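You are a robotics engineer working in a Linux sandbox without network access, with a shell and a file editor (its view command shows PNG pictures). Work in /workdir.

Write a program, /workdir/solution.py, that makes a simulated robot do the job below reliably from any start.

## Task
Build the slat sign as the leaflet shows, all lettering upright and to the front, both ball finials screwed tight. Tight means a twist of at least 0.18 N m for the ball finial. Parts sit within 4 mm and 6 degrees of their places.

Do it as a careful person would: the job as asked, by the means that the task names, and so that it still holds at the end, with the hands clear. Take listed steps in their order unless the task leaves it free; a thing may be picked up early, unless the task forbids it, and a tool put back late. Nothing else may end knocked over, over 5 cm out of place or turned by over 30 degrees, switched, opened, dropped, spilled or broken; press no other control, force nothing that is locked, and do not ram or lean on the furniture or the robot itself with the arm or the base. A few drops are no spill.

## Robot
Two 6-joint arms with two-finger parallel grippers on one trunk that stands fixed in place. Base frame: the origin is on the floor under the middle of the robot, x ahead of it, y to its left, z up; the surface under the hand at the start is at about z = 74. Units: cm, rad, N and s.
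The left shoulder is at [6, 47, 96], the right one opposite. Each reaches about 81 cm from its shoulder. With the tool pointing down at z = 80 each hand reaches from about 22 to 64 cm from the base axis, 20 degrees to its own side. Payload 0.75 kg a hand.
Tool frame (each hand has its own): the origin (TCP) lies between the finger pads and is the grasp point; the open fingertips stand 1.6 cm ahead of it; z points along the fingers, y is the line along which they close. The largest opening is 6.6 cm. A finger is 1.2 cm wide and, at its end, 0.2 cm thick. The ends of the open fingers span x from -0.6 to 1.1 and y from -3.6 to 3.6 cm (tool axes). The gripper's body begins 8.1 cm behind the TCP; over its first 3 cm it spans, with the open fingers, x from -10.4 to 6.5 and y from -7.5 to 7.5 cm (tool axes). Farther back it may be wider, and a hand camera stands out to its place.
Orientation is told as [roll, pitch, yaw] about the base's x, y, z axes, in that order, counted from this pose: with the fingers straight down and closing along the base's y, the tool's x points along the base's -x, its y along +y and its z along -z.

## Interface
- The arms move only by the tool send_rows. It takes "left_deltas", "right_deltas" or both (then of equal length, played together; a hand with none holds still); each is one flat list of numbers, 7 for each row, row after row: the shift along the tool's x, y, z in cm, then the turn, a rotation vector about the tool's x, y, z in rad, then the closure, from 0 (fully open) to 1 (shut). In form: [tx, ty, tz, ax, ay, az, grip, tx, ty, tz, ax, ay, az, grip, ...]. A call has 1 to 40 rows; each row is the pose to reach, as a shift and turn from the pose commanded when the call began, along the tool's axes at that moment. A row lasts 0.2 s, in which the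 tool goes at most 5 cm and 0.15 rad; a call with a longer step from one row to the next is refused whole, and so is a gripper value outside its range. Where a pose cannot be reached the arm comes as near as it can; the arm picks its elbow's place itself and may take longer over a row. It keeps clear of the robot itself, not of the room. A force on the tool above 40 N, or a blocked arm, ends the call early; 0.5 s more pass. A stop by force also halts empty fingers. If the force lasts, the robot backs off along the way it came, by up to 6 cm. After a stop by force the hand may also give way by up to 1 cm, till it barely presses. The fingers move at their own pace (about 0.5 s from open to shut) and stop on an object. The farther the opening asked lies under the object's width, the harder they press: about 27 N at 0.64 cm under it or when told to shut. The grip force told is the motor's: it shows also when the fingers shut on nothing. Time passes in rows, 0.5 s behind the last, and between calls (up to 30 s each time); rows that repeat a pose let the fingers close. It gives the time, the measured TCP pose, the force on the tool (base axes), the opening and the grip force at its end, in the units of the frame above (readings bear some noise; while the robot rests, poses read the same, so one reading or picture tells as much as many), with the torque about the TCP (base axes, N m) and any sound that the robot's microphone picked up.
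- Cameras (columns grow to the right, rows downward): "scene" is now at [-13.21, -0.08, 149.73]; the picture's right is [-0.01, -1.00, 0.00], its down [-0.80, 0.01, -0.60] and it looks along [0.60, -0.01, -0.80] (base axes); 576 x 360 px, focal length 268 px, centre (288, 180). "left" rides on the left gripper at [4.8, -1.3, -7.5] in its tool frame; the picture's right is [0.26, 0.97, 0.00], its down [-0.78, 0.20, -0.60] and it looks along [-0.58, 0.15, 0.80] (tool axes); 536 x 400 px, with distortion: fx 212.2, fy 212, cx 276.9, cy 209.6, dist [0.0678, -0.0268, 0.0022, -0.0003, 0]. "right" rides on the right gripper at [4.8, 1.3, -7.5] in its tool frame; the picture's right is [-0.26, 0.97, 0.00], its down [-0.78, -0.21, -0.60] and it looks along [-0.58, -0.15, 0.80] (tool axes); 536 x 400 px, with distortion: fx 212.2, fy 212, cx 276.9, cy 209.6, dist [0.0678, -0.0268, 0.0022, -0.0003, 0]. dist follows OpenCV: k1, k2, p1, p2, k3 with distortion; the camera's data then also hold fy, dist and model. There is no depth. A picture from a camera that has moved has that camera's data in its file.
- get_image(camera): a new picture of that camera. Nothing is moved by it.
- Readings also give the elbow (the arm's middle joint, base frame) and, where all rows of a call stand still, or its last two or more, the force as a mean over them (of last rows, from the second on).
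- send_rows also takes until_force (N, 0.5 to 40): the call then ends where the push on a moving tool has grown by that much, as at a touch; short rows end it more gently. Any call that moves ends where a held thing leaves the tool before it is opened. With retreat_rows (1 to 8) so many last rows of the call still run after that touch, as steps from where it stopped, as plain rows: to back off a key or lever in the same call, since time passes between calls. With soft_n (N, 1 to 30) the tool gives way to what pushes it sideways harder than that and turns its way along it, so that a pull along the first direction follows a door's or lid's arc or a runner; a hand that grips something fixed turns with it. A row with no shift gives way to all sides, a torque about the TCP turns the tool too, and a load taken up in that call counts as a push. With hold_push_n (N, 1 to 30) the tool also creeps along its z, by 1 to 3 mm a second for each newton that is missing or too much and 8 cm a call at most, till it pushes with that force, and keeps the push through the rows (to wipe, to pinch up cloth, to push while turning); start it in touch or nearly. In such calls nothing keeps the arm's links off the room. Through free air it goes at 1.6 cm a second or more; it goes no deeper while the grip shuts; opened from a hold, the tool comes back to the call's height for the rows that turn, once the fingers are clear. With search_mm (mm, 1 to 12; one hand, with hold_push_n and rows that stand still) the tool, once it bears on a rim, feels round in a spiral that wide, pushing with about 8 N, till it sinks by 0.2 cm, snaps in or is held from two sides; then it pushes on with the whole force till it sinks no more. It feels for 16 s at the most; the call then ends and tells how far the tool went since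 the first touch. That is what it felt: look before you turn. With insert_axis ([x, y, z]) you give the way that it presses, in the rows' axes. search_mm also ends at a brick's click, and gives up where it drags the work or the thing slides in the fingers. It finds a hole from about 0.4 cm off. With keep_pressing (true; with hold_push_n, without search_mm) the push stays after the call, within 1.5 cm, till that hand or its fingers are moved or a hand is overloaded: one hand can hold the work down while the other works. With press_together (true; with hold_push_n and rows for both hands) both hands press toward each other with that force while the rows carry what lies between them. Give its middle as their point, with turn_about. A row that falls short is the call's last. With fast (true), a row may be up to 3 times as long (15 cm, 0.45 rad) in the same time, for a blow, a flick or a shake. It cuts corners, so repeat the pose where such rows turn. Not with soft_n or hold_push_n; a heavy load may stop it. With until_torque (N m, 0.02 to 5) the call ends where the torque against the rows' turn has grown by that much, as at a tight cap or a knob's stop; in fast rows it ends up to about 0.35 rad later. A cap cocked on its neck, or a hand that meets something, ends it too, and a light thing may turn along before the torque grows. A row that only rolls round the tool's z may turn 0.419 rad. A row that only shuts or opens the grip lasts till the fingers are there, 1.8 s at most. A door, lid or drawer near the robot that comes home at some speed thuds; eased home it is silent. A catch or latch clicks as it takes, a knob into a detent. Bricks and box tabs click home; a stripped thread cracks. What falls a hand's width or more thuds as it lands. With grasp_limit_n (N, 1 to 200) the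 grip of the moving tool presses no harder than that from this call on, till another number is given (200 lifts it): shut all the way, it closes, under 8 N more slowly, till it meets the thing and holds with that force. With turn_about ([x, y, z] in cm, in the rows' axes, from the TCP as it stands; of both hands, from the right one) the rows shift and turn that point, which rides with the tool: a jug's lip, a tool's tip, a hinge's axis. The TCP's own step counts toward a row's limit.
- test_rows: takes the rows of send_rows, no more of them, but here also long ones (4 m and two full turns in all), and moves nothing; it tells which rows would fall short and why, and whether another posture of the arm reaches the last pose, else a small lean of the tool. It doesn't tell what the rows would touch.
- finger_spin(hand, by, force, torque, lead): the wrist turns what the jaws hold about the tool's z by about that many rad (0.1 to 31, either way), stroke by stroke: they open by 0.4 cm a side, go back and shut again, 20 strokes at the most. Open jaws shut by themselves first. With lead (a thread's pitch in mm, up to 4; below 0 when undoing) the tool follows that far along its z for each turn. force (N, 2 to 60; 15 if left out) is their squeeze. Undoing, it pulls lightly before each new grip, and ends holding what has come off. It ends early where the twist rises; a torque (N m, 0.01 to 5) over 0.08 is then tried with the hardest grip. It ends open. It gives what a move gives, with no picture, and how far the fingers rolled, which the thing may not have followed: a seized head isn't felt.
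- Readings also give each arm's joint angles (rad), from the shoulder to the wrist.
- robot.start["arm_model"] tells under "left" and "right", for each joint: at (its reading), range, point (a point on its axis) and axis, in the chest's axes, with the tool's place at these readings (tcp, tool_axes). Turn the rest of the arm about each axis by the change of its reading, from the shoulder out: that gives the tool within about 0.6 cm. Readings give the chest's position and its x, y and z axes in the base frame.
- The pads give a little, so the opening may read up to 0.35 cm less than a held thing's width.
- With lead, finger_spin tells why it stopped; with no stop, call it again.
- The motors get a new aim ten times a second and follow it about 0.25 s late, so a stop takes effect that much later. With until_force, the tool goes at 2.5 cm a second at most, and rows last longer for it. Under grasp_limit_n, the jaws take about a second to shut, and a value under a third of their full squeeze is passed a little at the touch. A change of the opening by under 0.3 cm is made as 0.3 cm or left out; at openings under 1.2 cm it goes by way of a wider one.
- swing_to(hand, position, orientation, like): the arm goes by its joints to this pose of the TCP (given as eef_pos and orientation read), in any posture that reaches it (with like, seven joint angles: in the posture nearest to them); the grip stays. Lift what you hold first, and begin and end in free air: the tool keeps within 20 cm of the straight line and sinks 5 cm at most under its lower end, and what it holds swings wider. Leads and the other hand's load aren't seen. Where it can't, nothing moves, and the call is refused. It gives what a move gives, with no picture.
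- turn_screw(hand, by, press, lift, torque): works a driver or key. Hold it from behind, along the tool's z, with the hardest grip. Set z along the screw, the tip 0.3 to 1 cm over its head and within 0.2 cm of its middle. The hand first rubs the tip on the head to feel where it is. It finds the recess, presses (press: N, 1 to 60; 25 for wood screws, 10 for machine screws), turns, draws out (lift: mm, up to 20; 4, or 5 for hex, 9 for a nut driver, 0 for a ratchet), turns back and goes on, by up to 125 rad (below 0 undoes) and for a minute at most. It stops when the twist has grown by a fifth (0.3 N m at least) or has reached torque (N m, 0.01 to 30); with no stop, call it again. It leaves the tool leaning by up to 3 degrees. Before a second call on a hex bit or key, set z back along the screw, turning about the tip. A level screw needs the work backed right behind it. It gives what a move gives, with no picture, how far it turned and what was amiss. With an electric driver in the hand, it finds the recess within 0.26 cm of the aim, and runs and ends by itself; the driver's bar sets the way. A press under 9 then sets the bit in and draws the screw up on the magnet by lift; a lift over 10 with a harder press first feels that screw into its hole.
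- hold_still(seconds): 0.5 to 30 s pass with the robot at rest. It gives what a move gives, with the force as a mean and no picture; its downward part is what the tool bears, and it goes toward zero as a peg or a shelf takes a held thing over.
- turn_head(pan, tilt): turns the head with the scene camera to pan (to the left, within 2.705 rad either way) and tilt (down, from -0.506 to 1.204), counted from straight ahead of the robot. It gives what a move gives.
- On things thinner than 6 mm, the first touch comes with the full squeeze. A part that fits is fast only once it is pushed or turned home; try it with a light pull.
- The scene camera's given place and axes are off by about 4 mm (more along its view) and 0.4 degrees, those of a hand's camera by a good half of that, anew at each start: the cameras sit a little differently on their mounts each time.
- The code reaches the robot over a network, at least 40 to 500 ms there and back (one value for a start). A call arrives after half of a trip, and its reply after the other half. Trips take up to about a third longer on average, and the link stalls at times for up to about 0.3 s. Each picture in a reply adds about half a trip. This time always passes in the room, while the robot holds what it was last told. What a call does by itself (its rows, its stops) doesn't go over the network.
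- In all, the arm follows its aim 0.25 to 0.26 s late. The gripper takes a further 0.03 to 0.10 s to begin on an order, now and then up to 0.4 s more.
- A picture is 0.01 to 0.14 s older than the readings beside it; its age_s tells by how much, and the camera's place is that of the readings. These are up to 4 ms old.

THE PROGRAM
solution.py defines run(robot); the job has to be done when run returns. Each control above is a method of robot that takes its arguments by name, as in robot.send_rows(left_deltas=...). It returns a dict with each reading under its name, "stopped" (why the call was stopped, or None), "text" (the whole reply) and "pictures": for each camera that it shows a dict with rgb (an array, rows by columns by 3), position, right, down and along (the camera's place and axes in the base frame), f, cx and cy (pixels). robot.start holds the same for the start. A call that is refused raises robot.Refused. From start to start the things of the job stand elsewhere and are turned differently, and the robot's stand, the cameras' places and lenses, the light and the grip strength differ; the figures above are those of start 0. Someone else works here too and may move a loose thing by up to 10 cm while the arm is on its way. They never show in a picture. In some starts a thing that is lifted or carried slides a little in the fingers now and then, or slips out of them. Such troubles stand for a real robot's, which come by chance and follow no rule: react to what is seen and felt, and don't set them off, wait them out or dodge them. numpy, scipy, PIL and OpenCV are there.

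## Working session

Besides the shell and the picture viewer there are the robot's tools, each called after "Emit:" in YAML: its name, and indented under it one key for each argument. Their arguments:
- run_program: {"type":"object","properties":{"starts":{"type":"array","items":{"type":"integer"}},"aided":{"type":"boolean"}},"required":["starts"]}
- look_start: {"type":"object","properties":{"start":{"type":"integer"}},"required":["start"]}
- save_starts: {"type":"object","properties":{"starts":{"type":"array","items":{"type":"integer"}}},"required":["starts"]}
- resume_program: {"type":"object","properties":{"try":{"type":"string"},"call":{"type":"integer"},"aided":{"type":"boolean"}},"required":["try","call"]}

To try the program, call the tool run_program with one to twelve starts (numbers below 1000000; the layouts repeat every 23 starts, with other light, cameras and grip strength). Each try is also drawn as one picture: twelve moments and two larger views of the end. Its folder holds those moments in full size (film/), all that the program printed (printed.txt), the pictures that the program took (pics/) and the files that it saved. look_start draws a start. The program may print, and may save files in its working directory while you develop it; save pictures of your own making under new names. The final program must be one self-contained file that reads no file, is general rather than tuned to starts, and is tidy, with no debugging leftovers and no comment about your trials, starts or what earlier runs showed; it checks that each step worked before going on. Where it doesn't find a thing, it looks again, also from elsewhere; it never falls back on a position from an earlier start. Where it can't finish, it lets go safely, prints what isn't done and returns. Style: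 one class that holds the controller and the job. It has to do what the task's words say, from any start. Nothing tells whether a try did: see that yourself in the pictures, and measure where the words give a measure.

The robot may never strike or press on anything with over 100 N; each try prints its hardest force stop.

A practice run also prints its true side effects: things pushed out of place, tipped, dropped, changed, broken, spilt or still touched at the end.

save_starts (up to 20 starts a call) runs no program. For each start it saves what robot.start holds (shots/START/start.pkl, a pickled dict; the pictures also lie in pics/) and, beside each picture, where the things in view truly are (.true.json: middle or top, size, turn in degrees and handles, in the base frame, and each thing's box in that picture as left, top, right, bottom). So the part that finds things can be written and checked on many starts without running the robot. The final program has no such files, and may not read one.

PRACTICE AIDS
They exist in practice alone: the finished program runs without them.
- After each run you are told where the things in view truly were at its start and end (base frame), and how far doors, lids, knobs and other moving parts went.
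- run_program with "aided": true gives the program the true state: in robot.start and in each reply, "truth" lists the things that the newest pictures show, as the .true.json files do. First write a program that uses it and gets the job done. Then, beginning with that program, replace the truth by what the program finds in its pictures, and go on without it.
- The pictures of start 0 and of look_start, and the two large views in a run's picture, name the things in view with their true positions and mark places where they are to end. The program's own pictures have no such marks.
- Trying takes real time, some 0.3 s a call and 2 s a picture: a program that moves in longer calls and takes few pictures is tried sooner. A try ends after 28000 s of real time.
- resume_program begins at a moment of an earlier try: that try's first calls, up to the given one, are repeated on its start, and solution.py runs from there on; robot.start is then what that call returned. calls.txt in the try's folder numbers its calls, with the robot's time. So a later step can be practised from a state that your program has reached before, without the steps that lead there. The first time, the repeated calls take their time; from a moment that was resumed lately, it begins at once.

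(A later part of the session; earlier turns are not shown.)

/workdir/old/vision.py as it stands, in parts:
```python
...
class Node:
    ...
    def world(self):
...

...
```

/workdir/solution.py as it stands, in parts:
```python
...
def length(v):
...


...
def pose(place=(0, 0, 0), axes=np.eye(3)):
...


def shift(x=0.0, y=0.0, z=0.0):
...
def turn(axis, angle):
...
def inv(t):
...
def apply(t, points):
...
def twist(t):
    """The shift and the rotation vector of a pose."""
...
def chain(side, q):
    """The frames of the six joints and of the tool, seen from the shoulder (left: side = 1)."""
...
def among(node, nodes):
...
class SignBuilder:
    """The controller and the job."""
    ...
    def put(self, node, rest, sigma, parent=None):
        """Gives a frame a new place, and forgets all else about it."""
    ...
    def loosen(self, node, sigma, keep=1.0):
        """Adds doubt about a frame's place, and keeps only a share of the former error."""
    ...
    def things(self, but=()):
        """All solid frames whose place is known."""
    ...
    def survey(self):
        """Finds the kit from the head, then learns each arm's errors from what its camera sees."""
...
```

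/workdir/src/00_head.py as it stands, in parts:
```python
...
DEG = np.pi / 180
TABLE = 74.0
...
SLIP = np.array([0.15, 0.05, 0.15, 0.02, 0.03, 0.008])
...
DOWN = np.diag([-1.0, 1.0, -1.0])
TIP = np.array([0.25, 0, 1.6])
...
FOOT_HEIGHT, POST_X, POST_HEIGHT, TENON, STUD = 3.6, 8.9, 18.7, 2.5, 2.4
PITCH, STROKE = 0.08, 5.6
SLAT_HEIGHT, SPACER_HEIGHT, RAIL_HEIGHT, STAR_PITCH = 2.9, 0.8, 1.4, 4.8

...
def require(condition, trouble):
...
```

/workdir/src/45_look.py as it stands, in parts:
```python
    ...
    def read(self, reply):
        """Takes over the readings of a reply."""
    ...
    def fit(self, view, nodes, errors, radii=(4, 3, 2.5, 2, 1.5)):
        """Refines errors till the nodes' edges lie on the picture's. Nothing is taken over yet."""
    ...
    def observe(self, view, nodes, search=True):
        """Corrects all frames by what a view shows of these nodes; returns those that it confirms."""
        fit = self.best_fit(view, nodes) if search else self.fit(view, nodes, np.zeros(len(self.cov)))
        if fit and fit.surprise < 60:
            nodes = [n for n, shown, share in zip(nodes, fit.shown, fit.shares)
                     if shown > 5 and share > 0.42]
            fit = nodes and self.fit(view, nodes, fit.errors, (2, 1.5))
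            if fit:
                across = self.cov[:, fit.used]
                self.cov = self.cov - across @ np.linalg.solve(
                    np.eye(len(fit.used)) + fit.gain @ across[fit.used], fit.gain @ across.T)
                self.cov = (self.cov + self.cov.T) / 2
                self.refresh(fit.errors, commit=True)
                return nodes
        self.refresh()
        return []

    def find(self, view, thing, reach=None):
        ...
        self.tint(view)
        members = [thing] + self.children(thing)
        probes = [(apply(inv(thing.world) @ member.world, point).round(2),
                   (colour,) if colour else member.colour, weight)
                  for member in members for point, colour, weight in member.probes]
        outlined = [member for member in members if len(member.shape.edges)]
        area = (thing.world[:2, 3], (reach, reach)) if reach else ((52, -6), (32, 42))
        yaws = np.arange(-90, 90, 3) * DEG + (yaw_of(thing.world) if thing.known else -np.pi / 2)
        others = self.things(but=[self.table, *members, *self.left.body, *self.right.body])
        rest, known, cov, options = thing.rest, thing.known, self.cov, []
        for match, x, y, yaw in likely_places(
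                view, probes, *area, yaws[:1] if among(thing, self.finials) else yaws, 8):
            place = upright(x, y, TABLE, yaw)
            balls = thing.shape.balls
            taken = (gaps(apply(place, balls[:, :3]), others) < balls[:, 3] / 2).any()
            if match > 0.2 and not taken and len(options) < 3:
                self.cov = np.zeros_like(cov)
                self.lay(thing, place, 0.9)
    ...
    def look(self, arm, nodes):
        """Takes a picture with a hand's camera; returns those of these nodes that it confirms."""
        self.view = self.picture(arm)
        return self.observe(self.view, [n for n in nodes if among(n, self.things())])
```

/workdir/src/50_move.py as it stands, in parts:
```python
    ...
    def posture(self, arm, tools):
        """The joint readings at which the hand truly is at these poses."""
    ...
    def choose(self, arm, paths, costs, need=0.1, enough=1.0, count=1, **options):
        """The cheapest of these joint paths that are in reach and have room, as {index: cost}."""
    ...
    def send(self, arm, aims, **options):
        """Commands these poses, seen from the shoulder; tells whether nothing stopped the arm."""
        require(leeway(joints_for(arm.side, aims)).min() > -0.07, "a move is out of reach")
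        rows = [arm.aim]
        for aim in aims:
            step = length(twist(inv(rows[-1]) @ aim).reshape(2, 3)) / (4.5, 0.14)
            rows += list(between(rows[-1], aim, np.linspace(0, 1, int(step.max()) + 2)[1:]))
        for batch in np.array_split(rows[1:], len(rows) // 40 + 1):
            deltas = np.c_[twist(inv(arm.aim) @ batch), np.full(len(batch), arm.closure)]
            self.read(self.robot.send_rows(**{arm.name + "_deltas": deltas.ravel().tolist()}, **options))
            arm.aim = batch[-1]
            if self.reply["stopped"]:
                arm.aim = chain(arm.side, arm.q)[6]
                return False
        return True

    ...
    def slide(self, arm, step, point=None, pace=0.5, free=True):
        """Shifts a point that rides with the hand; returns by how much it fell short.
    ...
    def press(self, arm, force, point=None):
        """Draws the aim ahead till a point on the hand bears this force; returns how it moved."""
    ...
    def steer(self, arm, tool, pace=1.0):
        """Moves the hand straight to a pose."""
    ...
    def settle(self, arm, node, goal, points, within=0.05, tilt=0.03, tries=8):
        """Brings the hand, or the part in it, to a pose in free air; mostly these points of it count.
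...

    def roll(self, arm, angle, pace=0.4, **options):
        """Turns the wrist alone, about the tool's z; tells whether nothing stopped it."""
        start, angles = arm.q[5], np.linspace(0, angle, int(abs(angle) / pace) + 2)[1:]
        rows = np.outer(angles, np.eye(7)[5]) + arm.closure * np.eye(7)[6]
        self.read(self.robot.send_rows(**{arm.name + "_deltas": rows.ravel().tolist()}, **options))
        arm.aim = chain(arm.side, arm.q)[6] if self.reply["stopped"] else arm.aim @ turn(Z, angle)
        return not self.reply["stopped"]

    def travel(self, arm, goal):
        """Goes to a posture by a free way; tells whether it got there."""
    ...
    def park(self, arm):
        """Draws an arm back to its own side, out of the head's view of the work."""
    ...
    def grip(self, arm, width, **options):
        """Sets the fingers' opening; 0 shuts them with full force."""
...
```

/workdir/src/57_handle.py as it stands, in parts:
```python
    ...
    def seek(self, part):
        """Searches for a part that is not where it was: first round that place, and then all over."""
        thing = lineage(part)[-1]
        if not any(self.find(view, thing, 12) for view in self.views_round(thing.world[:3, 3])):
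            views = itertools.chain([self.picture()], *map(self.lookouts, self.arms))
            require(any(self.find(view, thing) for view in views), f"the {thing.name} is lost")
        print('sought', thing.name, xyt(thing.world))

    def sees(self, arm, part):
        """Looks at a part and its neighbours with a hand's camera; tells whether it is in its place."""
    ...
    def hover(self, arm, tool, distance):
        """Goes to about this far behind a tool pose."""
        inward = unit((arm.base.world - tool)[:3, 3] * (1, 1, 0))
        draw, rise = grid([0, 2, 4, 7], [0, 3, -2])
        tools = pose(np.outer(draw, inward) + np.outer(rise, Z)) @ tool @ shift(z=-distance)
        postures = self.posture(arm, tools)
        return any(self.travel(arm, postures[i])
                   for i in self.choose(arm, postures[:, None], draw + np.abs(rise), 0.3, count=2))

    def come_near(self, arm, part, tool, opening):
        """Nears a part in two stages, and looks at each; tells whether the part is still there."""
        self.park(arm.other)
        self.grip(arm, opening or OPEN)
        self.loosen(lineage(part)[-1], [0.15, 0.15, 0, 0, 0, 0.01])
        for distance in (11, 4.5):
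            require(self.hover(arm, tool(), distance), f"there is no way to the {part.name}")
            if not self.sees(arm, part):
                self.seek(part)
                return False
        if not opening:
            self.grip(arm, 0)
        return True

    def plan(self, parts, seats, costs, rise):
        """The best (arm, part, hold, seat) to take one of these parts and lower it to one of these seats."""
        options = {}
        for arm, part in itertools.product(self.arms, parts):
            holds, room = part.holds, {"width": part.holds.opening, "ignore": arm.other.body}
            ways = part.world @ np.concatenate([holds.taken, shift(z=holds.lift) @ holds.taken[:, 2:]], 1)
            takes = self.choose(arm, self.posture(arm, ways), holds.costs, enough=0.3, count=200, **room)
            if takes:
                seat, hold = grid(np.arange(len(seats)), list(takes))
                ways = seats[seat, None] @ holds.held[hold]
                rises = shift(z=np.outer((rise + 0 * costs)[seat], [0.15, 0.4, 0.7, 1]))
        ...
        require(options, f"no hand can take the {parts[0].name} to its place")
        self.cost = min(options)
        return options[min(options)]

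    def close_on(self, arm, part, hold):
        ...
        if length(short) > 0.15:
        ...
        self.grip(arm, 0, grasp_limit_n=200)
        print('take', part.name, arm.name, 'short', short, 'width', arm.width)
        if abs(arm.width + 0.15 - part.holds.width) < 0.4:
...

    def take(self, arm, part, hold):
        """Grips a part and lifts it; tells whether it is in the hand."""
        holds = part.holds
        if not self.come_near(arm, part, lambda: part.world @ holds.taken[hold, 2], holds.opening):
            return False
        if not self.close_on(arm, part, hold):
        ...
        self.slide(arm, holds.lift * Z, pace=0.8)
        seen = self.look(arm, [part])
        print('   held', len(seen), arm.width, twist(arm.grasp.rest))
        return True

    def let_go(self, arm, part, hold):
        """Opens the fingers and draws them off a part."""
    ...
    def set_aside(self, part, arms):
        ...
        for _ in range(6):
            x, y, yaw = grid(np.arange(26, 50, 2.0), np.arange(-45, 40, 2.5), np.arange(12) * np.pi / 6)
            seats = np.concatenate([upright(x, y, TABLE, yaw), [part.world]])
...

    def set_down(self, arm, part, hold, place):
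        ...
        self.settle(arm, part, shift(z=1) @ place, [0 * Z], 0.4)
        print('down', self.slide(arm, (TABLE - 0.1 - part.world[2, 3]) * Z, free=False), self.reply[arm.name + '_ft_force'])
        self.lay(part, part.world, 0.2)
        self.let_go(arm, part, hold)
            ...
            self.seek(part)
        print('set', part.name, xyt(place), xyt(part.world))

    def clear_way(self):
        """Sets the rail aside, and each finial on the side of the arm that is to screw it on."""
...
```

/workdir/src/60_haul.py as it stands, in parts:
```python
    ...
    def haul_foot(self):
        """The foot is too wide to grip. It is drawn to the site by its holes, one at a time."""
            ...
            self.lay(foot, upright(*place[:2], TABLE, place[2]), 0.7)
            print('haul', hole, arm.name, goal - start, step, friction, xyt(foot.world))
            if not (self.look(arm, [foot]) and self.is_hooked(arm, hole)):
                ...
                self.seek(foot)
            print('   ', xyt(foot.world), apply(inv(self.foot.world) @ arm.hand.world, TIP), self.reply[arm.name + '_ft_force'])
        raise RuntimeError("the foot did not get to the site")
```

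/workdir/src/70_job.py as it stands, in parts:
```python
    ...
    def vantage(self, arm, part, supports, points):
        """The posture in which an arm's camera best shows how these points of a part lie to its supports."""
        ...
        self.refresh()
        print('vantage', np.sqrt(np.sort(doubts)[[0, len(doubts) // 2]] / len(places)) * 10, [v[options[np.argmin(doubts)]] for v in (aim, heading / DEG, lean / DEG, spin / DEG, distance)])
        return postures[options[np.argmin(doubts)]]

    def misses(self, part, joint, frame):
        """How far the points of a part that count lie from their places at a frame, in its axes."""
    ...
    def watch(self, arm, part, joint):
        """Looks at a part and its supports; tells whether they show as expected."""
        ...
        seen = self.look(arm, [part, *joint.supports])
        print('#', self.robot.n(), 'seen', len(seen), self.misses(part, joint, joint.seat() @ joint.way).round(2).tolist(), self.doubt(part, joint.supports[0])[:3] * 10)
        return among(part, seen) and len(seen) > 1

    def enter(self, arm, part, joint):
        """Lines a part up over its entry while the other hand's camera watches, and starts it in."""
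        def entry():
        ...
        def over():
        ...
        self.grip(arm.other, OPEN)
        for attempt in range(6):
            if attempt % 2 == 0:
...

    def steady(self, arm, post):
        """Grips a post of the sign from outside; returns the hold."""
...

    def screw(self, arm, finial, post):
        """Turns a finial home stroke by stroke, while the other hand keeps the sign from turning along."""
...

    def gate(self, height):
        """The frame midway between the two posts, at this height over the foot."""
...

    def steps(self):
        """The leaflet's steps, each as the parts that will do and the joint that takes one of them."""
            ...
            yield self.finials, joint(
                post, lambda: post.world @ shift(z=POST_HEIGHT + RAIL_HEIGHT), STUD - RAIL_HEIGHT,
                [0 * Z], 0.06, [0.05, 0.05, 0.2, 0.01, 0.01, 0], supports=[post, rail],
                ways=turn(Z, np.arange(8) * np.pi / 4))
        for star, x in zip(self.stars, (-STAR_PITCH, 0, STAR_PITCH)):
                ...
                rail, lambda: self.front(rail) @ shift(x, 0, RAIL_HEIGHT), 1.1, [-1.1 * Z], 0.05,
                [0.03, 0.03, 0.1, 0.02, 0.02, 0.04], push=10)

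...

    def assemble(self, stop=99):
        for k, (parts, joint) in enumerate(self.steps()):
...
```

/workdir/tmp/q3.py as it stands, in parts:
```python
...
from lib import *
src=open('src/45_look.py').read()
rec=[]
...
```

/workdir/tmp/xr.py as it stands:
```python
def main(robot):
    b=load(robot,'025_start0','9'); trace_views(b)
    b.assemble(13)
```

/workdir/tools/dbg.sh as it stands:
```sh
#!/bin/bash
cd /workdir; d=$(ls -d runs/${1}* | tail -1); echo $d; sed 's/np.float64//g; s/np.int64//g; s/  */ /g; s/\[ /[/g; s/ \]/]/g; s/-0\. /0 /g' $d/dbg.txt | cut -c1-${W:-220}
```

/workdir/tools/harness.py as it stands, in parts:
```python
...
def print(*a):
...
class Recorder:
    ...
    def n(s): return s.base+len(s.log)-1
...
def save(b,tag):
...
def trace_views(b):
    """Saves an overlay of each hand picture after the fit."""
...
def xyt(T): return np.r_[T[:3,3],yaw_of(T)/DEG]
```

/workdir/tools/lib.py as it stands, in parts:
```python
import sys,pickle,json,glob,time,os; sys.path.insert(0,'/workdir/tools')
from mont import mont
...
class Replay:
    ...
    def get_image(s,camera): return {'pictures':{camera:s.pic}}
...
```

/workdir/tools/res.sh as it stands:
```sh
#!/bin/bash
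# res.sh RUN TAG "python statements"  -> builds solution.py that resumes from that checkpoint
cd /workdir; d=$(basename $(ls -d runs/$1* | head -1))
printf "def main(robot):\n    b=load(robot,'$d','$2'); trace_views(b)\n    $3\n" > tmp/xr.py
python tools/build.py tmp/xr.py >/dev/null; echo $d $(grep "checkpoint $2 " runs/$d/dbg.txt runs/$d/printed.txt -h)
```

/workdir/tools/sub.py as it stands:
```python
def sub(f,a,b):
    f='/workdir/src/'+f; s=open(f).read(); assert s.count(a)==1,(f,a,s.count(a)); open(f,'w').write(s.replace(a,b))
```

```bash
cd /workdir && cp -r src old/src_ctx5 && cat > tools/build.py <<'EOF'
import sys,glob,re
src=''.join(open(f).read() for f in sorted(glob.glob('/workdir/src/*.py')))
if len(sys.argv)>1: src+='\n\n'+open('/workdir/tools/harness.py').read()+'\n\n'+open(sys.argv[1]).read()
else: src=''.join(l for l in src.splitlines(True) if not l.rstrip().endswith('#D'))
open('/workdir/solution.py','w').write(src)
compile(src,'solution','exec'); print(len(src.splitlines()),'lines')
EOF
cat > tmp/e1.py <<'EOF'
import sys; sys.path.insert(0,'/workdir/tools')
from sub import sub
sub('57_handle.py',"print('sought', thing.name, xyt(thing.world))","print('sought', thing.name, xyt(thing.world)) #D")
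sub('57_handle.py',"self.cost = min(options)","self.cost = min(options) #D")
sub('57_handle.py',"'short', short, 'width', arm.width)","'short', short, 'width', arm.width, self.reply[arm.name + '_grasp_force']) #D")
sub('57_handle.py',"""        seen = self.look(arm, [part])
        print('   held', len(seen), arm.width, twist(arm.grasp.rest))
""","""        self.look(arm, [part])
        print('#', self.robot.n(), 'held', arm.width, twist(arm.grasp.rest), self.shares) #D
""")
sub('57_handle.py',"""        print('down', self.slide(arm, (TABLE - 0.1 - part.world[2, 3]) * Z, free=False), self.reply[arm.name + '_ft_force'])
""","""        self.slide(arm, (TABLE - 0.1 - part.world[2, 3]) * Z, free=False)
""")
sub('57_handle.py',"print('set', part.name, xyt(place), xyt(part.world))","print('set', part.name, xyt(place), xyt(part.world)) #D")
sub('57_handle.py',"np.arange(-45, 40, 2.5)","np.arange(-42.5, 40, 2.5)")
sub('57_handle.py',"""            if not self.sees(arm, part):
                self.seek(part)
                return False
""","""            if not self.sees(arm, part):
                print('#', self.robot.n(), 'NOT SEEN', part.name, distance, self.shares) #D
                self.seek(part)
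                return False
            print('#', self.robot.n(), 'near', part.name, distance, self.shares) #D
""")
sub('60_haul.py',"friction, xyt(foot.world))","friction, xyt(foot.world)) #D")
sub('60_haul.py',"TIP), self.reply[arm.name + '_ft_force'])","TIP), self.reply[arm.name + '_ft_force']) #D")
sub('45_look.py',"""        if fit and fit.surprise < 60:
""","""        self.shares = fit and (round(float(fit.surprise)), fit.shares, fit.shown.astype(int)) #D
        if fit and fit.surprise < 60:
""")
sub('45_look.py',"""        others = self.things(but=[self.table, *members, *self.left.body, *self.right.body])
""","""        others = self.things(but=[self.table, reach and self.surroundings, *members,
                                  *self.left.body, *self.right.body])
""")
sub('45_look.py',"""        return True


    def look(""","""        return True

    def look(""")
sub('45_look.py',"among(n, self.things())])\n","among(n, self.things())])\n\n")
sub('50_move.py',"""        start, angles = arm.q[5], np.linspace(0, angle, int(abs(angle) / pace) + 2)[1:]
""","""        angles = np.linspace(0, angle, int(abs(angle) / 0.4) + 2)[1:]
""")
sub('50_move.py',"def roll(self, arm, angle, pace=0.4, **options):","def roll(self, arm, angle):")
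sub('50_move.py',"""rows.ravel().tolist()}, **options))
        arm.aim = chain""","""rows.ravel().tolist()}))
        arm.aim = chain""")
sub('50_move.py',"""            arm.aim = batch[-1]
            if self.reply["stopped"]:
                arm.aim = chain(arm.side, arm.q)[6]
                return False
""","""            arm.aim = chain(arm.side, arm.q)[6] if self.reply["stopped"] else batch[-1]
            require(not arm.held or arm.width > arm.held.holds.width - 0.55, "a part slipped out")
            if self.reply["stopped"]:
                return False
""")
sub('70_job.py',"spin / DEG, distance)])","spin / DEG, distance)]) #D")
sub('70_job.py',"joint.supports[0])[:3] * 10)","joint.supports[0])[:3] * 10, self.shares) #D")
s=open('/workdir/src/70_job.py').read()
a=s.index("        for attempt in range(6):"); b=s.index("    def steady(")
s=s[:a]+'''        for attempt in range(10):
            if attempt % 2 == 0:
                self.travel(arm.other, self.vantage(arm.other, part, joint.supports, joint.points))
            self.watch(arm.other, part, joint)
            for _ in range(4):
                self.settle(arm, part, over(), joint.points, 0.7 * joint.play, 0.015)
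                self.watch(arm.other, part, joint)
                if length(self.misses(part, joint, over())[:, :2]).max() < joint.play:
                    break
            for point in joint.path:
                middle = apply(part.world, joint.points).mean(0)
                goal = apply(entry() @ flip @ pose(point) @ joint.tilt @ flip, joint.points).mean(0)
                self.slide(arm, goal - middle, middle, 0.25, free=False)
                print('   path', goal - apply(part.world, joint.points).mean(0), self.reply[arm.name + '_ft_force']) #D
            self.loosen(arm.grasp, SLIP)
            seen = self.watch(arm.other, part, joint)
            depths = -self.misses(part, joint, entry())[:, 2]
            print('in', attempt, depths) #D
            if seen and depths.min() > min(0.4, 0.4 * joint.depth):
                return True
            self.slide(arm, (joint.over + 0.3 + max(depths.max(), 0) - joint.path[-1][2] * 0.3) * Z, free=False)
        return False

    def mount(self, parts, joint):
        """Takes one of these parts and sets it in its place."""
        drops = joint.ways[:, 2, 3]
        for _ in range(5):
            arm, part, hold, k = self.plan(parts, joint.seat() @ joint.ways, 3 * drops,
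                                           joint.depth + joint.over + 2 - drops)
            print('plan', part.name, arm.name, hold, twist(part.holds.held[hold, 2] @ pose(TIP)), joint.ways[k, 2, 3], self.cost) #D
            if self.take(arm, part, hold):
                joint.way = pose(axes=joint.ways[k, :3, :3])
                require(self.enter(arm, part, joint), f"the {part.name} does not go in")
                self.finish(arm, part, hold, joint, drops[k])
                return part
        raise RuntimeError(f"the {parts[0].name} could not be taken")

    def finish(self, arm, part, hold, joint, drop):
        goal = joint.seat() @ joint.way @ shift(z=drop)
        if joint.over > STUD:
            self.park(arm.other)
            self.steer(arm, shift(z=0.4) @ goal @ inv(part.world) @ arm.hand.world)
        middle = apply(part.world, joint.points).mean(0)
        step = apply(goal, joint.points).mean(0) - middle
        self.slide(arm, step * Z, middle, 0.3, free=False)
        print('down', self.reply[arm.name + '_ft_force'], self.misses(part, joint, goal).round(2).tolist()) #D
        if joint.push:
            self.press(arm, -joint.push * Z, middle)
            print('push', self.reply[arm.name + '_ft_force'], self.misses(part, joint, goal).round(2).tolist()) #D
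            self.press(arm, -2 * Z, middle)
        self.put(part, inv(joint.parent.world) @ joint.seat() @ joint.way, joint.sigma, joint.parent)
        self.let_go(arm, part, hold)
        self.travel(arm, self.vantage(arm, part, joint.supports, joint.points))
        self.watch(arm, part, joint)
        print('after', twist(inv(joint.seat() @ joint.way) @ part.world) * np.repeat([1, 1 / DEG], 3)) #D

'''+s[b:]
a=s.index("    def screw("); b=s.index("    def gate(")
s=s[:a]+'''    def regrip(self, arm, finial):
        """Rolls the open fingers back, and shuts them round the axis of a finial on its stud."""
        def miss():
            return apply(finial.world, BALL) - arm.hand.world[:3, 3]

        self.grip(arm, 5.2)
        if length(miss()[:2]) > 0.6 and miss()[2] > -2:
            self.slide(arm, 3 * Z)
        self.roll(arm, -STROKE / 2 - arm.q[5])
        self.loosen(self.foot, [0.05, 0.05, 0, 0, 0, 0.004])
        self.loosen(finial.parent, [0, 0, 0, 0.003, 0.003, 0])
        self.loosen(finial, [0.02, 0.02, 0.1, 0.003, 0.003, 0])
        if not among(finial, self.look(arm, [finial, finial.parent, self.rail])):
            return False
        for _ in range(4):
            if length(miss() * (1, 1, 0.5)) > 0.12:
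                self.slide(arm, miss())
        self.grip(arm, 0)
        print('#', self.robot.n(), 'regrip', miss(), arm.width, finial.rest[2, 3] - POST_HEIGHT - RAIL_HEIGHT, self.shares) #D
        return arm.width > 2.2

    def stroke(self, arm, torques):
        """Rolls the wrist on till its range ends, the twist is ample or the grip slips.

        It returns the greatest twist. Most of the torques read so far are the wrist's own friction.
        """
        twists, peak = [0.0], 0.0
        while arm.q[5] < STROKE / 2 - 0.2 and peak < AMPLE_TWIST:
            if twists[-1] < 0.06:
                step, start = 0.3, arm.hand.world[:3, 3]
            else:
                step = 0.07
            done = self.roll(arm, step)
            torques.append(-arm.hand.world[:3, 2] @ self.reply[arm.name + "_torque"])
            twists.append(torques[-1] - np.median(torques))
            peak = max(peak, np.mean(twists[-2:]))
            if not done or twists[-1] < peak - 0.12 or length(arm.hand.world[:3, 3] - start) > 0.25:
                break
        print('   stroke', peak, np.median(torques), arm.q[5], np.array(twists[1:]) if peak > 0.07 else '', arm.hand.world[:3, 3] - start) #D
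        return peak

    def screw(self, finial):
        """Turns a finial tight stroke by stroke, while the other hand keeps the sign from turning along."""
        far, = (post for post in self.posts if post is not finial.parent)
        arm = min(self.arms, key=lambda arm: length((arm.base.world - finial.world)[:3, 3]))
        self.park(arm.other)
        goal = self.posture(arm, finial.world @ pose(BALL + 4 * Z, DOWN))
        require(self.travel(arm, np.r_[goal[:5], -STROKE / 2]), "no hand reaches the finial from above")
        hold = self.steady(arm.other, far)
        torques, peaks = [], [0.0]
        while len(peaks) < 20 and max(peaks) < AMPLE_TWIST and (np.array(peaks) > 0.15).sum() < 3:
            peaks.append(self.stroke(arm, torques) if self.regrip(arm, finial) else 0.0)
        self.grip(arm, 5.2)
        self.slide(arm, 4 * Z, pace=1)
        self.let_go(arm.other, far, hold)
        require(max(peaks) > TIGHT + 0.01, "a finial is not tight")

'''+s[b:]
s=s.replace('''                post, lambda: post.world @ shift(z=POST_HEIGHT + RAIL_HEIGHT), STUD - RAIL_HEIGHT,
                [0 * Z], 0.06, [0.05, 0.05, 0.2, 0.01, 0.01, 0], supports=[post, rail],
                ways=turn(Z, np.arange(8) * np.pi / 4))''','''                post, lambda: post.world @ shift(z=POST_HEIGHT + STUD - 0.3), 0.3, [0 * Z], 0.06,
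                [0.05, 0.05, 0.2, 0.01, 0.01, 0], supports=[post, rail], over=0.3, path=[-0.55 * Z],
                ways=turn(Z, np.arange(8) * np.pi / 4), push=4)''')
s=s.replace("[0.03, 0.03, 0.1, 0.02, 0.02, 0.04], push=10)","[0.03, 0.03, 0.1, 0.02, 0.02, 0.04], over=0.25, path=[-0.85 * Z], push=10)")
a=s.index("    def assemble(")
s=s[:a]+'''    def assemble(self):
        for k, (parts, joint) in enumerate(self.steps()):
            if k < len(self.built): continue #D
            part = self.mount([part for part in parts if not among(part, self.built)], joint)
            if among(part, self.finials):
                self.screw(part)
            self.built.append(part)
            save(self, f'{len(self.built)}') #D

    def work(self):
        self.survey()
        save(self, 'survey') #D
        self.clear_way()
        save(self, 'clear') #D
        self.haul_foot()
        save(self, 'haul') #D
        print('foot', xyt(self.foot.world)) #D
        self.assemble()
        for arm in self.arms:
            self.park(arm)


def run(robot):
    SignBuilder(robot).work()
'''
open('/workdir/src/70_job.py','w').write(s)
sub('00_head.py',"PITCH, STROKE = 0.08, 5.6\n","BALL, STROKE, TIGHT, AMPLE_TWIST = 2.3 * Z, 5.6, 0.18, 0.26\n")
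EOF
python tmp/e1.py && cat > tmp/full.py <<'EOF'
def main(robot):
    b=SignBuilder(robot); trace_views(b)
    try: b.work()
    except RuntimeError:
        save(b,'fail')
        for c in ('scene','left','right'): robot.get_image(camera=c)
        raise
    builtins.print('ALL DONE')
EOF
python tools/build.py && python tools/build.py tmp/full.py
```

```text
1808 lines
1911 lines
```

```bash
cd /workdir && tools/res.sh 026 13 "b.assemble(); b.park(b.left); b.park(b.right)"
```

```text
026_start0 == checkpoint 13 call 621 cpu 14
```

Emit:
resume_program:
  try: "026_start0"
  call: 621

```text
start 0: the program ran to its end; ended at 1536 s after 105 calls; force stops 0; side effects: slat post1 is still touched; slat finial1 is still touched; picture: runs/036_start0/film.png
truly, at the start (base frame, cm): sign foot middle [63.0, -7.2, 75.8], turned -77.0 degrees; grooved post middle [66.1, 19.7, 86.5], turned -79.0 degrees; grooved post middle [67.6, 11.8, 86.5], turned 101.0 degrees; spacer strip middle [37.9, -31.7, 75.6], turned -87.0 degrees; green slat middle [46.9, 15.3, 75.9], turned -80.0 degrees; spacer strip middle [41.8, -31.5, 75.6], turned -87.0 degrees; blue slat middle [35.1, 13.3, 75.9], turned -80.0 degrees; spacer strip middle [45.7, -31.2, 75.6], turned -87.0 degrees; white slat middle [50.8, 16.0, 75.9], turned -80.0 degrees; spacer strip middle [49.6, -31.0, 75.6], turned -87.0 degrees; yellow slat middle [39.0, 14.0, 75.9], turned -80.0 degrees; spacer strip middle [53.5, -30.8, 75.6], turned -87.0 degrees; red slat middle [42.9, 14.7, 75.9], turned -80.0 degrees; cross rail middle [50.2, -6.5, 74.7], turned -99.0 degrees; red star middle [64.0, -33.4, 77.3], turned -77.0 degrees; white star middle [65.6, -40.2, 77.3], turned -77.0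 degrees
truly, at the end (base frame, cm): sign foot middle [27.7, -1.1, 75.8], turned -85.0 degrees; grooved post middle [26.6, 7.5, 87.0], turned -85.0 degrees; grooved post middle [28.7, -10.0, 87.0], turned 95.0 degrees; spacer strip middle [27.6, -1.3, 92.8], turned -82.0 degrees; green slat middle [27.8, -1.1, 79.9], turned -84.0 degrees; spacer strip middle [27.6, -1.3, 89.1], turned -82.0 degrees; blue slat middle [27.7, -1.2, 83.6], turned -84.0 degrees; spacer strip middle [27.7, -1.3, 85.4], turned -83.0 degrees; white slat middle [27.7, -1.3, 87.3], turned -83.0 degrees; spacer strip middle [27.7, -1.1, 81.7], turned -84.0 degrees; yellow slat middle [27.6, -1.3, 90.9], turned -82.0 degrees; spacer strip middle [27.8, -1.1, 78.1], turned 96.0 degrees; red slat middle [27.5, -1.4, 94.7], turned -81.0 degrees; cross rail middle [27.5, -1.4, 97.2], turned -81.0 degrees; red star middle [64.0, -33.4, 77.3], turned -77.0 degrees; white star middle [65.6, -40.2, 77.3], turned -77.0 degrees

    ~~~~~~~^^^^^^^^^^^^^^^^^^^^^^^^^^^^^^^^^^^^^^^^^^^^^^^^^^^^^^^^^^^^^^^^^^^^^^^^^^^^
  File "solution.py", line 68, in require
    raise RuntimeError(trouble)
RuntimeError: a move is out of reach
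```

```bash
cd /workdir; W=200 tools/dbg.sh | head -150
```

```text
runs/036_start0
plan finial right 26 [0 -0.25 0.8 -2.03 2.03 0.36] 0.0 1.521
# 626 near finial 11 (1, array([0.69]), array([38]))
# 628 NOT SEEN finial 4.5 (0, array([0.03]), array([47]))
sought finial [34.46 -54.83 74. 89.75]
plan finial right 80 [-0.1 0.23 0.8 1.58 2.36 -0.28] 0.0 1.521
# 634 near finial 11 (0, array([0.66]), array([38]))
# 636 near finial 4.5 (0, array([0.64]), array([48]))
take finial right short [-0.18 0.1 -0.12] width 2.6 26.9
# 642 held 2.6 [0.21 0.03 1.56 0 0 0.] (0, array([0.65]), array([61]))
# 645 seen 3 [[-0.25, -0.21, 2.44]] [0.39 0.69 0.7] (1, array([0.62, 0.82, 0.82]), array([61, 65, 111]))
vantage [0.7 0.79] [(0), (340.0), (70.0), (180.0), (14)]
# 649 seen 3 [[-0.04, -0.15, 2.04]] [0.49 0.37 0.36] (6, array([0.72, 0.81, 0.73]), array([34, 134, 249]))
# 658 seen 3 [[-0.0, -0.05, 0.56]] [0.62 0.38 0.38] (1, array([0.66, 0.83, 0.72]), array([33, 128, 248]))
 path [0. -0.09 -0.25] [2.7, 7.2, 3.4]
# 660 seen 3 [[0.06, -0.03, -0.05]] [0.75 0.46 0.45] (1, array([0.75, 0.83, 0.71]), array([34, 124, 241]))
in 0 [0.35]
down [-1.9, -5.7, -4.6] [[0.04, 0.09, 0.0]]
push [-1.6, -1.7, 4.2] [[-0.05, 0.3, -0.05]]
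vantage [0.45 0.51] [(1), (119.99999999999999), (40.0), (180.0), (14)]
# 667 seen 3 [[-0.01, -0.0, 0.05]] [0.41 0.31 0.66] (4, array([0.74, 0.84, 0.77]), array([55, 38, 220]))
after [-0.01 0 0.05 0.02 0.08 -0.]
take post right short [-0.01 0.03 -0.1] width 2.34 27.1
# 682 regrip [-0.06 0.05 -0.18] 2.62 0.792 (7, array([0.85, 0.81, 0.77]), array([31, 14, 173]))
# 684 send_rows left hand out of reach, approached as far as the arm can: row 1 (row 1: joint 6 at its end (1 is at the shoulder); short by 0.1 cm and 0.297 rad)
# 685 send_rows left hand out of reach, approached as far as the arm can: row 1 (row 1: joint 6 at its end (1 is at the shoulder); short by 0.1 cm and 0.297 rad)
# 686 send_rows left hand out of reach, approached as far as the arm can: row 1 (row 1: joint 6 at its end (1 is at the shoulder); short by 0.0 cm and 0.297 rad)
# 687 send_rows left hand out of reach, approached as far as the arm can: row 1 (row 1: joint 6 at its end (1 is at the shoulder); short by 0.1 cm and 0.297 rad)
# 688 send_rows left hand out of reach, approached as far as the arm can: row 1 (row 1: joint 6 at its end (1 is at the shoulder); short by 0.1 cm and 0.297 rad)
# 689 send_rows left hand out of reach, approached as far as the arm can: row 1 (row 1: joint 6 at its end (1 is at the shoulder); short by 0.1 cm and 0.297 rad)
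# 690 send_rows left hand out of reach, approached as far as the arm can: row 1 (row 1: joint 6 at its end (1 is at the shoulder); short by 0.1 cm and 0.297 rad)
# 691 send_rows left hand out of reach, approached as far as the arm can: row 1 (row 1: joint 6 at its end (1 is at the shoulder); short by 0.1 cm and 0.297 rad)
# 692 send_rows left hand out of reach, approached as far as the arm can: row 1 (row 1: joint 6 at its end (1 is at the shoulder); short by 0.1 cm and 0.297 rad)
# 693 send_rows left hand out of reach, approached as far as the arm can: row 1 (row 1: joint 6 at its end (1 is at the shoulder); short by 0.1 cm and 0.297 rad)
# 694 send_rows left hand out of reach, approached as far as the arm can: row 1 (row 1: joint 6 at its end (1 is at the shoulder); short by 0.1 cm and 0.297 rad)
# 695 send_rows left hand out of reach, approached as far as the arm can: row 1 (row 1: joint 6 at its end (1 is at the shoulder); short by 0.1 cm and 0.297 rad)
# 696 send_rows left hand out of reach, approached as far as the arm can: row 1 (row 1: joint 6 at its end (1 is at the shoulder); short by 0.1 cm and 0.297 rad)
# 697 send_rows left hand out of reach, approached as far as the arm can: row 1 (row 1: joint 6 at its end (1 is at the shoulder); short by 0.1 cm and 0.297 rad)
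# 698 send_rows left hand out of reach, approached as far as the arm can: row 1 (row 1: joint 6 at its end (1 is at the shoulder); short by 0.1 cm and 0.297 rad)
# 699 send_rows left hand out of reach, approached as far as the arm can: row 1 (row 1: joint 6 at its end (1 is at the shoulder); short by 0.1 cm and 0.297 rad)
# 700 send_rows left hand out of reach, approached as far as the arm can: row 1 (row 1: joint 6 at its end (1 is at the shoulder); short by 0.1 cm and 0.297 rad)
# 701 send_rows left hand out of reach, approached as far as the arm can: row 1 (row 1: joint 6 at its end (1 is at the shoulder); short by 0.1 cm and 0.297 rad)
# 702 send_rows left hand out of reach, approached as far as the arm can: row 1 (row 1: joint 6 at its end (1 is at the shoulder); short by 0.1 cm and 0.297 rad)
# 703 send_rows left hand out of reach, approached as far as the arm can: row 1 (row 1: joint 6 at its end (1 is at the shoulder); short by 0.1 cm and 0.297 rad)
# 704 send_rows left hand out of reach, approached as far as the arm can: row 1 (row 1: joint 6 at its end (1 is at the shoulder); short by 0.1 cm and 0.297 rad)
# 705 send_rows left hand out of reach, approached as far as the arm can: row 1 (row 1: joint 6 at its end (1 is at the shoulder); short by 0.1 cm and 0.297 rad)
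# 706 send_rows left hand out of reach, approached as far as the arm can: row 1 (row 1: joint 6 at its end (1 is at the shoulder); short by 0.1 cm and 0.297 rad)
# 707 send_rows left hand out of reach, approached as far as the arm can: row 1 (row 1: joint 6 at its end (1 is at the shoulder); short by 0.1 cm and 0.297 rad)
# 708 send_rows left hand out of reach, approached as far as the arm can: row 1 (row 1: joint 6 at its end (1 is at the shoulder); short by 0.1 cm and 0.297 rad)
# 709 send_rows left hand out of reach, approached as far as the arm can: row 1 (row 1: joint 6 at its end (1 is at the shoulder); short by 0.1 cm and 0.297 rad)
# 710 send_rows left hand out of reach, approached as far as the arm can: row 1 (row 1: joint 6 at its end (1 is at the shoulder); short by 0.1 cm and 0.297 rad)
# 711 send_rows left hand out of reach, approached as far as the arm can: row 1 (row 1: joint 6 at its end (1 is at the shoulder); short by 0.1 cm and 0.297 rad)
# 712 send_rows left hand out of reach, approached as far as the arm can: row 1 (row 1: joint 6 at its end (1 is at the shoulder); short by 0.1 cm and 0.297 rad)
# 713 send_rows left hand out of reach, approached as far as the arm can: row 1 (row 1: joint 6 at its end (1 is at the shoulder); short by 0.1 cm and 0.297 rad)
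# 714 send_rows left hand out of reach, approached as far as the arm can: row 1 (row 1: joint 6 at its end (1 is at the shoulder); short by 0.1 cm and 0.297 rad)
# 715 send_rows left hand out of reach, approached as far as the arm can: row 1 (row 1: joint 6 at its end (1 is at the shoulder); short by 0.1 cm and 0.297 rad)
# 716 send_rows left hand out of reach, approached as far as the arm can: row 1 (row 1: joint 6 at its end (1 is at the shoulder); short by 0.1 cm and 0.297 rad)
# 717 send_rows left hand out of reach, approached as far as the arm can: row 1 (row 1: joint 6 at its end (1 is at the shoulder); short by 0.1 cm and 0.297 rad)
# 718 send_rows left hand out of reach, approached as far as the arm can: row 1 (row 1: joint 6 at its end (1 is at the shoulder); short by 0.1 cm and 0.297 rad)
# 719 send_rows left hand out of reach, approached as far as the arm can: row 1 (row 1: joint 6 at its end (1 is at the shoulder); short by 0.1 cm and 0.297 rad)
# 720 send_rows left hand out of reach, approached as far as the arm can: row 1 (row 1: joint 6 at its end (1 is at the shoulder); short by 0.1 cm and 0.297 rad)
# 721 send_rows left hand out of reach, approached as far as the arm can: row 1 (row 1: joint 6 at its end (1 is at the shoulder); short by 0.1 cm and 0.297 rad)
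# 722 send_rows left hand out of reach, approached as far as the arm can: row 1 (row 1: joint 6 at its end (1 is at the shoulder); short by 0.1 cm and 0.297 rad)
# 723 send_rows left hand out of reach, approached as far as the arm can: row 1 (row 1: joint 6 at its end (1 is at the shoulder); short by 0.1 cm and 0.297 rad)
# 724 send_rows left hand out of reach, approached as far as the arm can: row 1 (row 1: joint 6 at its end (1 is at the shoulder); short by 0.1 cm and 0.297 rad)
# 725 send_rows left hand out of reach, approached as far as the arm can: row 1 (row 1: joint 6 at its end (1 is at the shoulder); short by 0.0 cm and 0.297 rad)
 stroke 0.055 0.043 -3.056 [-0.02 0 0.]
Traceback (most recent call last):
 File "solution.py", line 1893, in run
 try: main(r)
 ~~~~^^^
 File "solution.py", line 1906, in main
 b.assemble(); b.park(b.left); b.park(b.right)
 ~~~~~~~~~~^^
 File "solution.py", line 1816, in assemble
 self.screw(part)
 ~~~~~~~~~~^^^^^^
 File "solution.py", line 1760, in screw
 peaks.append(self.stroke(arm, torques) if self.regrip(arm, finial) else 0.0)
 ~~~~~~~~~~~^^^^^^^^^^^^^
 File "solution.py", line 1716, in regrip
 self.slide(arm, 3 * Z)
 ~~~~~~~~~~^^^^^^^^^^^^
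 File "solution.py", line 1185, in slide
 if self.send(arm, np.array([*aims, aims[-1], aims[-1], eased]) if free else aims) and free:
 ~~~~~~~~~^^^^^^^^^^^^^^^^^^^^^^^^^^^^^^^^^^^^^^^^^^^^^^^^^^^^^^^^^^^^^^^^^^^^^
 File "solution.py", line 1124, in send
 require(leeway(joints_for(arm.side, aims)).min() > -0.07, "a move is out of reach")
 ~~~~~~~^^^^^^^^^^^^^^^^^^^^^^^^^^^^^^^^^^^^^^^^^^^^^^^^^^^^^^^^^^^^^^^^^^^^^^^^^^^^
 File "solution.py", line 68, in require
 raise RuntimeError(trouble)
RuntimeError: a move is out of reach

calls 726 cpu 5
```

```bash
cd /workdir && cat > tmp/e2.py <<'EOF'
import sys; sys.path.insert(0,'/workdir/tools')
from sub import sub
sub('70_job.py',"self.roll(arm, -STROKE / 2 - arm.q[5])","self.roll(arm, arm.side * arm.q[5] - STROKE / 2)")
sub('70_job.py',"""        twists, peak = [0.0], 0.0
        while arm.q[5] < STROKE / 2 - 0.2 and peak < AMPLE_TWIST:
""","""        twists, peak, left = [0.0], 0.0, STROKE
        while left > 0.2 and peak < AMPLE_TWIST:
""")
sub('70_job.py',"""            done = self.roll(arm, step)
""","""            done, left = self.roll(arm, step), left - step
""")
sub('70_job.py',"np.r_[goal[:5], -STROKE / 2]","np.r_[goal[:5], arm.side * STROKE / 2]")
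sub('70_job.py',"np.pi / 4), push=4)","np.pi / 4))")
sub('70_job.py',"""            if among(part, self.finials):
                self.screw(part)""","""            if among(part, self.finials):
                save(self, f'on{len(self.built)}') #D
                self.screw(part)""")
EOF
python tmp/e2.py; tools/res.sh 026 13 "b.assemble(); b.park(b.left); b.park(b.right)"
```

```text
026_start0 == checkpoint 13 call 621 cpu 14
```

Emit:
resume_program:
  try: "026_start0"
  call: 621

```text
start 0: the program ran to its end; ended at 1724 s after 273 calls; force stops 0; side effects: none; picture: runs/037_start0/film.png
truly, at the start (base frame, cm): sign foot middle [63.0, -7.2, 75.8], turned -77.0 degrees; grooved post middle [66.1, 19.7, 86.5], turned -79.0 degrees; grooved post middle [67.6, 11.8, 86.5], turned 101.0 degrees; spacer strip middle [37.9, -31.7, 75.6], turned -87.0 degrees; green slat middle [46.9, 15.3, 75.9], turned -80.0 degrees; spacer strip middle [41.8, -31.5, 75.6], turned -87.0 degrees; blue slat middle [35.1, 13.3, 75.9], turned -80.0 degrees; spacer strip middle [45.7, -31.2, 75.6], turned -87.0 degrees; white slat middle [50.8, 16.0, 75.9], turned -80.0 degrees; spacer strip middle [49.6, -31.0, 75.6], turned -87.0 degrees; yellow slat middle [39.0, 14.0, 75.9], turned -80.0 degrees; spacer strip middle [53.5, -30.8, 75.6], turned -87.0 degrees; red slat middle [42.9, 14.7, 75.9], turned -80.0 degrees; cross rail middle [50.2, -6.5, 74.7], turned -99.0 degrees; red star middle [64.0, -33.4, 77.3], turned -77.0 degrees; white star middle [65.6, -40.2, 77.3], turned -77.0 degrees
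truly, at the end (base frame, cm): sign foot middle [27.8, -1.1, 75.8], turned -85.0 degrees; grooved post middle [27.0, 7.7, 86.9], turned -86.0 degrees; grooved post middle [28.6, -10.0, 86.9], turned 95.0 degrees; spacer strip middle [27.8, -1.2, 92.7], turned -85.0 degrees; green slat middle [27.8, -1.1, 79.8], turned -85.0 degrees; spacer strip middle [27.8, -1.3, 89.0], turned -85.0 degrees; blue slat middle [27.8, -1.2, 83.5], turned -85.0 degrees; spacer strip middle [27.8, -1.2, 85.4], turned -85.0 degrees; white slat middle [27.8, -1.3, 87.2], turned -85.0 degrees; spacer strip middle [27.8, -1.1, 81.7], turned -85.0 degrees; yellow slat middle [27.8, -1.2, 90.9], turned -85.0 degrees; spacer strip middle [27.8, -1.1, 78.0], turned 95.0 degrees; red slat middle [27.8, -1.3, 94.6], turned -84.0 degrees; cross rail middle [27.8, -1.1, 97.1], turned -85.0 degrees; red star middle [64.0, -33.4, 77.3], turned -77.0 degrees; white star middle [65.6, -40.2, 77.3], turned -77.0 degrees
~~~~~~~^^^^^^^^^^^^^^^^^^^^^^^^^^^^^^^^^^^^^^^^^^^^^^^^^^^^^^^^^^^^^^^
  File "solution.py", line 68, in require
    raise RuntimeError(trouble)
RuntimeError: no hand can take the finial to its place
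```

```bash
cd /workdir; W=200 tools/dbg.sh | sed 's/array//g' | grep -v "^vantage" | head -150
```

```text
runs/037_start0
plan finial right 26 [0 -0.25 0.8 -2.03 2.03 0.36] 0.0 1.521
# 626 near finial 11 (1, ([0.69]), ([38]))
# 628 NOT SEEN finial 4.5 (0, ([0.01]), ([47]))
sought finial [34.45 -54.85 74. 89.75]
plan finial right 80 [-0.1 0.23 0.8 1.58 2.36 -0.28] 0.0 1.521
# 634 near finial 11 (0, ([0.66]), ([38]))
# 636 near finial 4.5 (0, ([0.6]), ([48]))
take finial right short [0.11 -0.01 -0.] width 2.62 27.0
# 642 held 2.62 [0.13 0.03 1.55 -0.01 0 0.] (1, ([0.65]), ([61]))
# 645 seen 3 [[-0.38, -0.23, 2.24]] [0.41 0.69 0.67] (1, ([0.66, 0.81, 0.85]), ([62, 66, 114]))
# 648 seen 2 [[-0.19, -0.07, 2.15]] [0.56 0.64 0.63] (6, ([0.32, 0.62, 0.68]), ([50, 173, 196]))
# 657 seen 3 [[0.0, -0.26, 0.61]] [0.64 0.4 0.38] (9, ([0.59, 0.64, 0.61]), ([52, 170, 139]))
# 666 seen 3 [[0.04, -0.16, 0.5]] [0.71 0.39 0.39] (3, ([0.63, 0.62, 0.62]), ([52, 169, 132]))
# 672 seen 3 [[0.01, -0.06, 0.72]] [0.72 0.38 0.37] (1, ([0.65, 0.62, 0.61]), ([52, 172, 145]))
# 678 seen 3 [[0.04, 0.02, 0.51]] [0.71 0.38 0.36] (0, ([0.63, 0.63, 0.62]), ([52, 170, 135]))
 path [0.03 0 -0.52] [1.2, 6.5, 5.1]
# 680 seen 3 [[0.07, 0.02, 0.31]] [0.87 0.46 0.4] (2, ([0.68, 0.6 , 0.48]), ([52, 168, 128]))
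in 0 [-0.01]
# 682 seen 3 [[0.05, 0.01, 1.23]] [0.84 0.42 0.36] (1, ([0.64, 0.61, 0.61]), ([51, 176, 168]))
# 691 seen 3 [[0.05, -0.08, 0.74]] [0.82 0.4 0.36] (1, ([0.72, 0.62, 0.59]), ([52, 174, 154]))
# 693 seen 3 [[0.02, 0.01, 0.6]] [0.77 0.38 0.34] (0, ([0.7 , 0.63, 0.57]), ([52, 172, 145]))
 path [-0.07 -0.22 -0.58] [2.5, 7.6, 4.7]
# 695 seen 3 [[0.14, -0.1, 0.34]] [0.93 0.49 0.4] (8, ([0.67, 0.52, 0.46]), ([50, 170, 128]))
in 1 [-0.04]
# 698 seen 3 [[-0.13, -0.06, 1.09]] [0.4 0.66 0.29] (7, ([0.48, 0.62, 0.74]), ([61, 197, 150]))
# 704 seen 3 [[0.02, 0.0, 0.59]] [0.33 0.75 0.27] (1, ([0.57, 0.65, 0.76]), ([56, 197, 152]))
 path [-0.07 -0.08 -0.23] [2.1, 8.3, 4.6]
# 706 seen 3 [[0.05, -0.19, -0.07]] [0.4 1.04 0.3] (5, ([0.63, 0.65, 0.65]), ([56, 191, 150]))
in 2 [0.37]
down [-1.1, -5.5, -2.0] [[0.05, -0.2, -0.06]]
# 711 seen 3 [[0.02, 0.02, -0.01]] [0.27 0.42 0.57] (2, ([0.61, 0.84, 0.74]), ([55, 87, 78]))
after [0.02 0.02 -0.01 -0.04 0.11 -0.]
== checkpoint on13 call 711 cpu 6
take post right short [0.01 0.01 -0.06] width 2.36 27.7
# 731 regrip [0.11 -0.01 -0.12] 2.64 0.718 (1, ([0.75, 0. , 0.86]), ([31, 0, 40]))
 stroke 0.01 0.11 -2.886 [0.02 -0.02 -0.]
# 754 regrip [0.11 0.04 -0.07] 2.64 0.653 (5, ([0.78, 0.61, 0.77]), ([40, 1, 42]))
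 stroke 0.015 0.101 -2.89 [0.03 -0.01 -0.01]
# 777 regrip [0.09 0.02 -0.09] 2.64 0.614 (1, ([0.82, 0.76, 0.85]), ([39, 2, 42]))
 stroke 0.015 0.1 -2.893 [0 0. -0.01]
# 800 regrip [0.1 0.01 -0.12] 2.64 0.55 (1, ([0.83, 0.68, 0.88]), ([38, 3, 42]))
 stroke 0.025 0.1 -2.889 [0.07 -0.03 -0.01]
# 823 regrip [0.16 -0.06 -0.2] 2.62 0.479 (1, ([0.81, 0.7 , 0.88]), ([38, 3, 41]))
 stroke 0.025 0.1 -2.886 [-0.06 0.08 -0.01]
# 847 regrip [0.06 -0.03 0.03] 2.6 0.398 (1, ([0.81, 0.57, 0.9]), ([39, 3, 41]))
 stroke 0.011 0.1 -2.9 [0 0. -0.]
# 870 regrip [0.07 0.01 -0.06] 2.64 0.31 (1, ([0.8 , 0.55, 0.88]), ([40, 3, 41]))
 stroke 0.265 0.1 -1.346 [0.01 0.01 0. 0.02 0 0. -0.02 0.03 0.02 0.04 0.02 0.11 0.17 0.17 0.22 0.29 0.21 0.21 0.27 0.26] [0.14 -0.04 -0.]
== checkpoint 14 call 894 cpu 8
Traceback (most recent call last):
 File "solution.py", line 1894, in run
 try: main(r)
 ~~~~^^^
 File "solution.py", line 1907, in main
 b.assemble(); b.park(b.left); b.park(b.right)
 ~~~~~~~~~~^^
 File "solution.py", line 1814, in assemble
 part = self.mount([part for part in parts if not among(part, self.built)], joint)
 File "solution.py", line 1666, in mount
 arm, part, hold, k = self.plan(parts, joint.seat() @ joint.ways, 3 * drops,
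 ~~~~~~~~~^^^^^^^^^^^^^^^^^^^^^^^^^^^^^^^^^^^^^^^^^^^^^
 File "solution.py", line 1379, in plan
 require(options, f"no hand can take the {parts[0].name} to its place")
 ~~~~~~~^^^^^^^^^^^^^^^^^^^^^^^^^^^^^^^^^^^^^^^^^^^^^^^^^^^^^^^^^^^^^^^
 File "solution.py", line 68, in require
 raise RuntimeError(trouble)
RuntimeError: no hand can take the finial to its place

calls 894 cpu 8
```

```bash
cd /workdir && cat > tmp/e3.py <<'EOF'
import sys; sys.path.insert(0,'/workdir/tools')
from sub import sub
sub('57_handle.py','''            holds, room = part.holds, {"width": part.holds.opening, "ignore": arm.other.body}
''','''            holds = part.holds
            room = {"width": holds.opening, "ignore": [self.surroundings, *arm.other.body]}
''')
sub('57_handle.py','''        return any(self.travel(arm, postures[i])
                   for i in self.choose(arm, postures[:, None], draw + np.abs(rise), 0.3, count=2))
''','''        return any(self.travel(arm, postures[i]) for i in self.choose(
            arm, postures[:, None], draw + np.abs(rise), 0.3, count=2, ignore=[self.surroundings]))
''')
EOF
python tmp/e3.py; python tools/build.py tmp/full.py
```

```text
1913 lines
```

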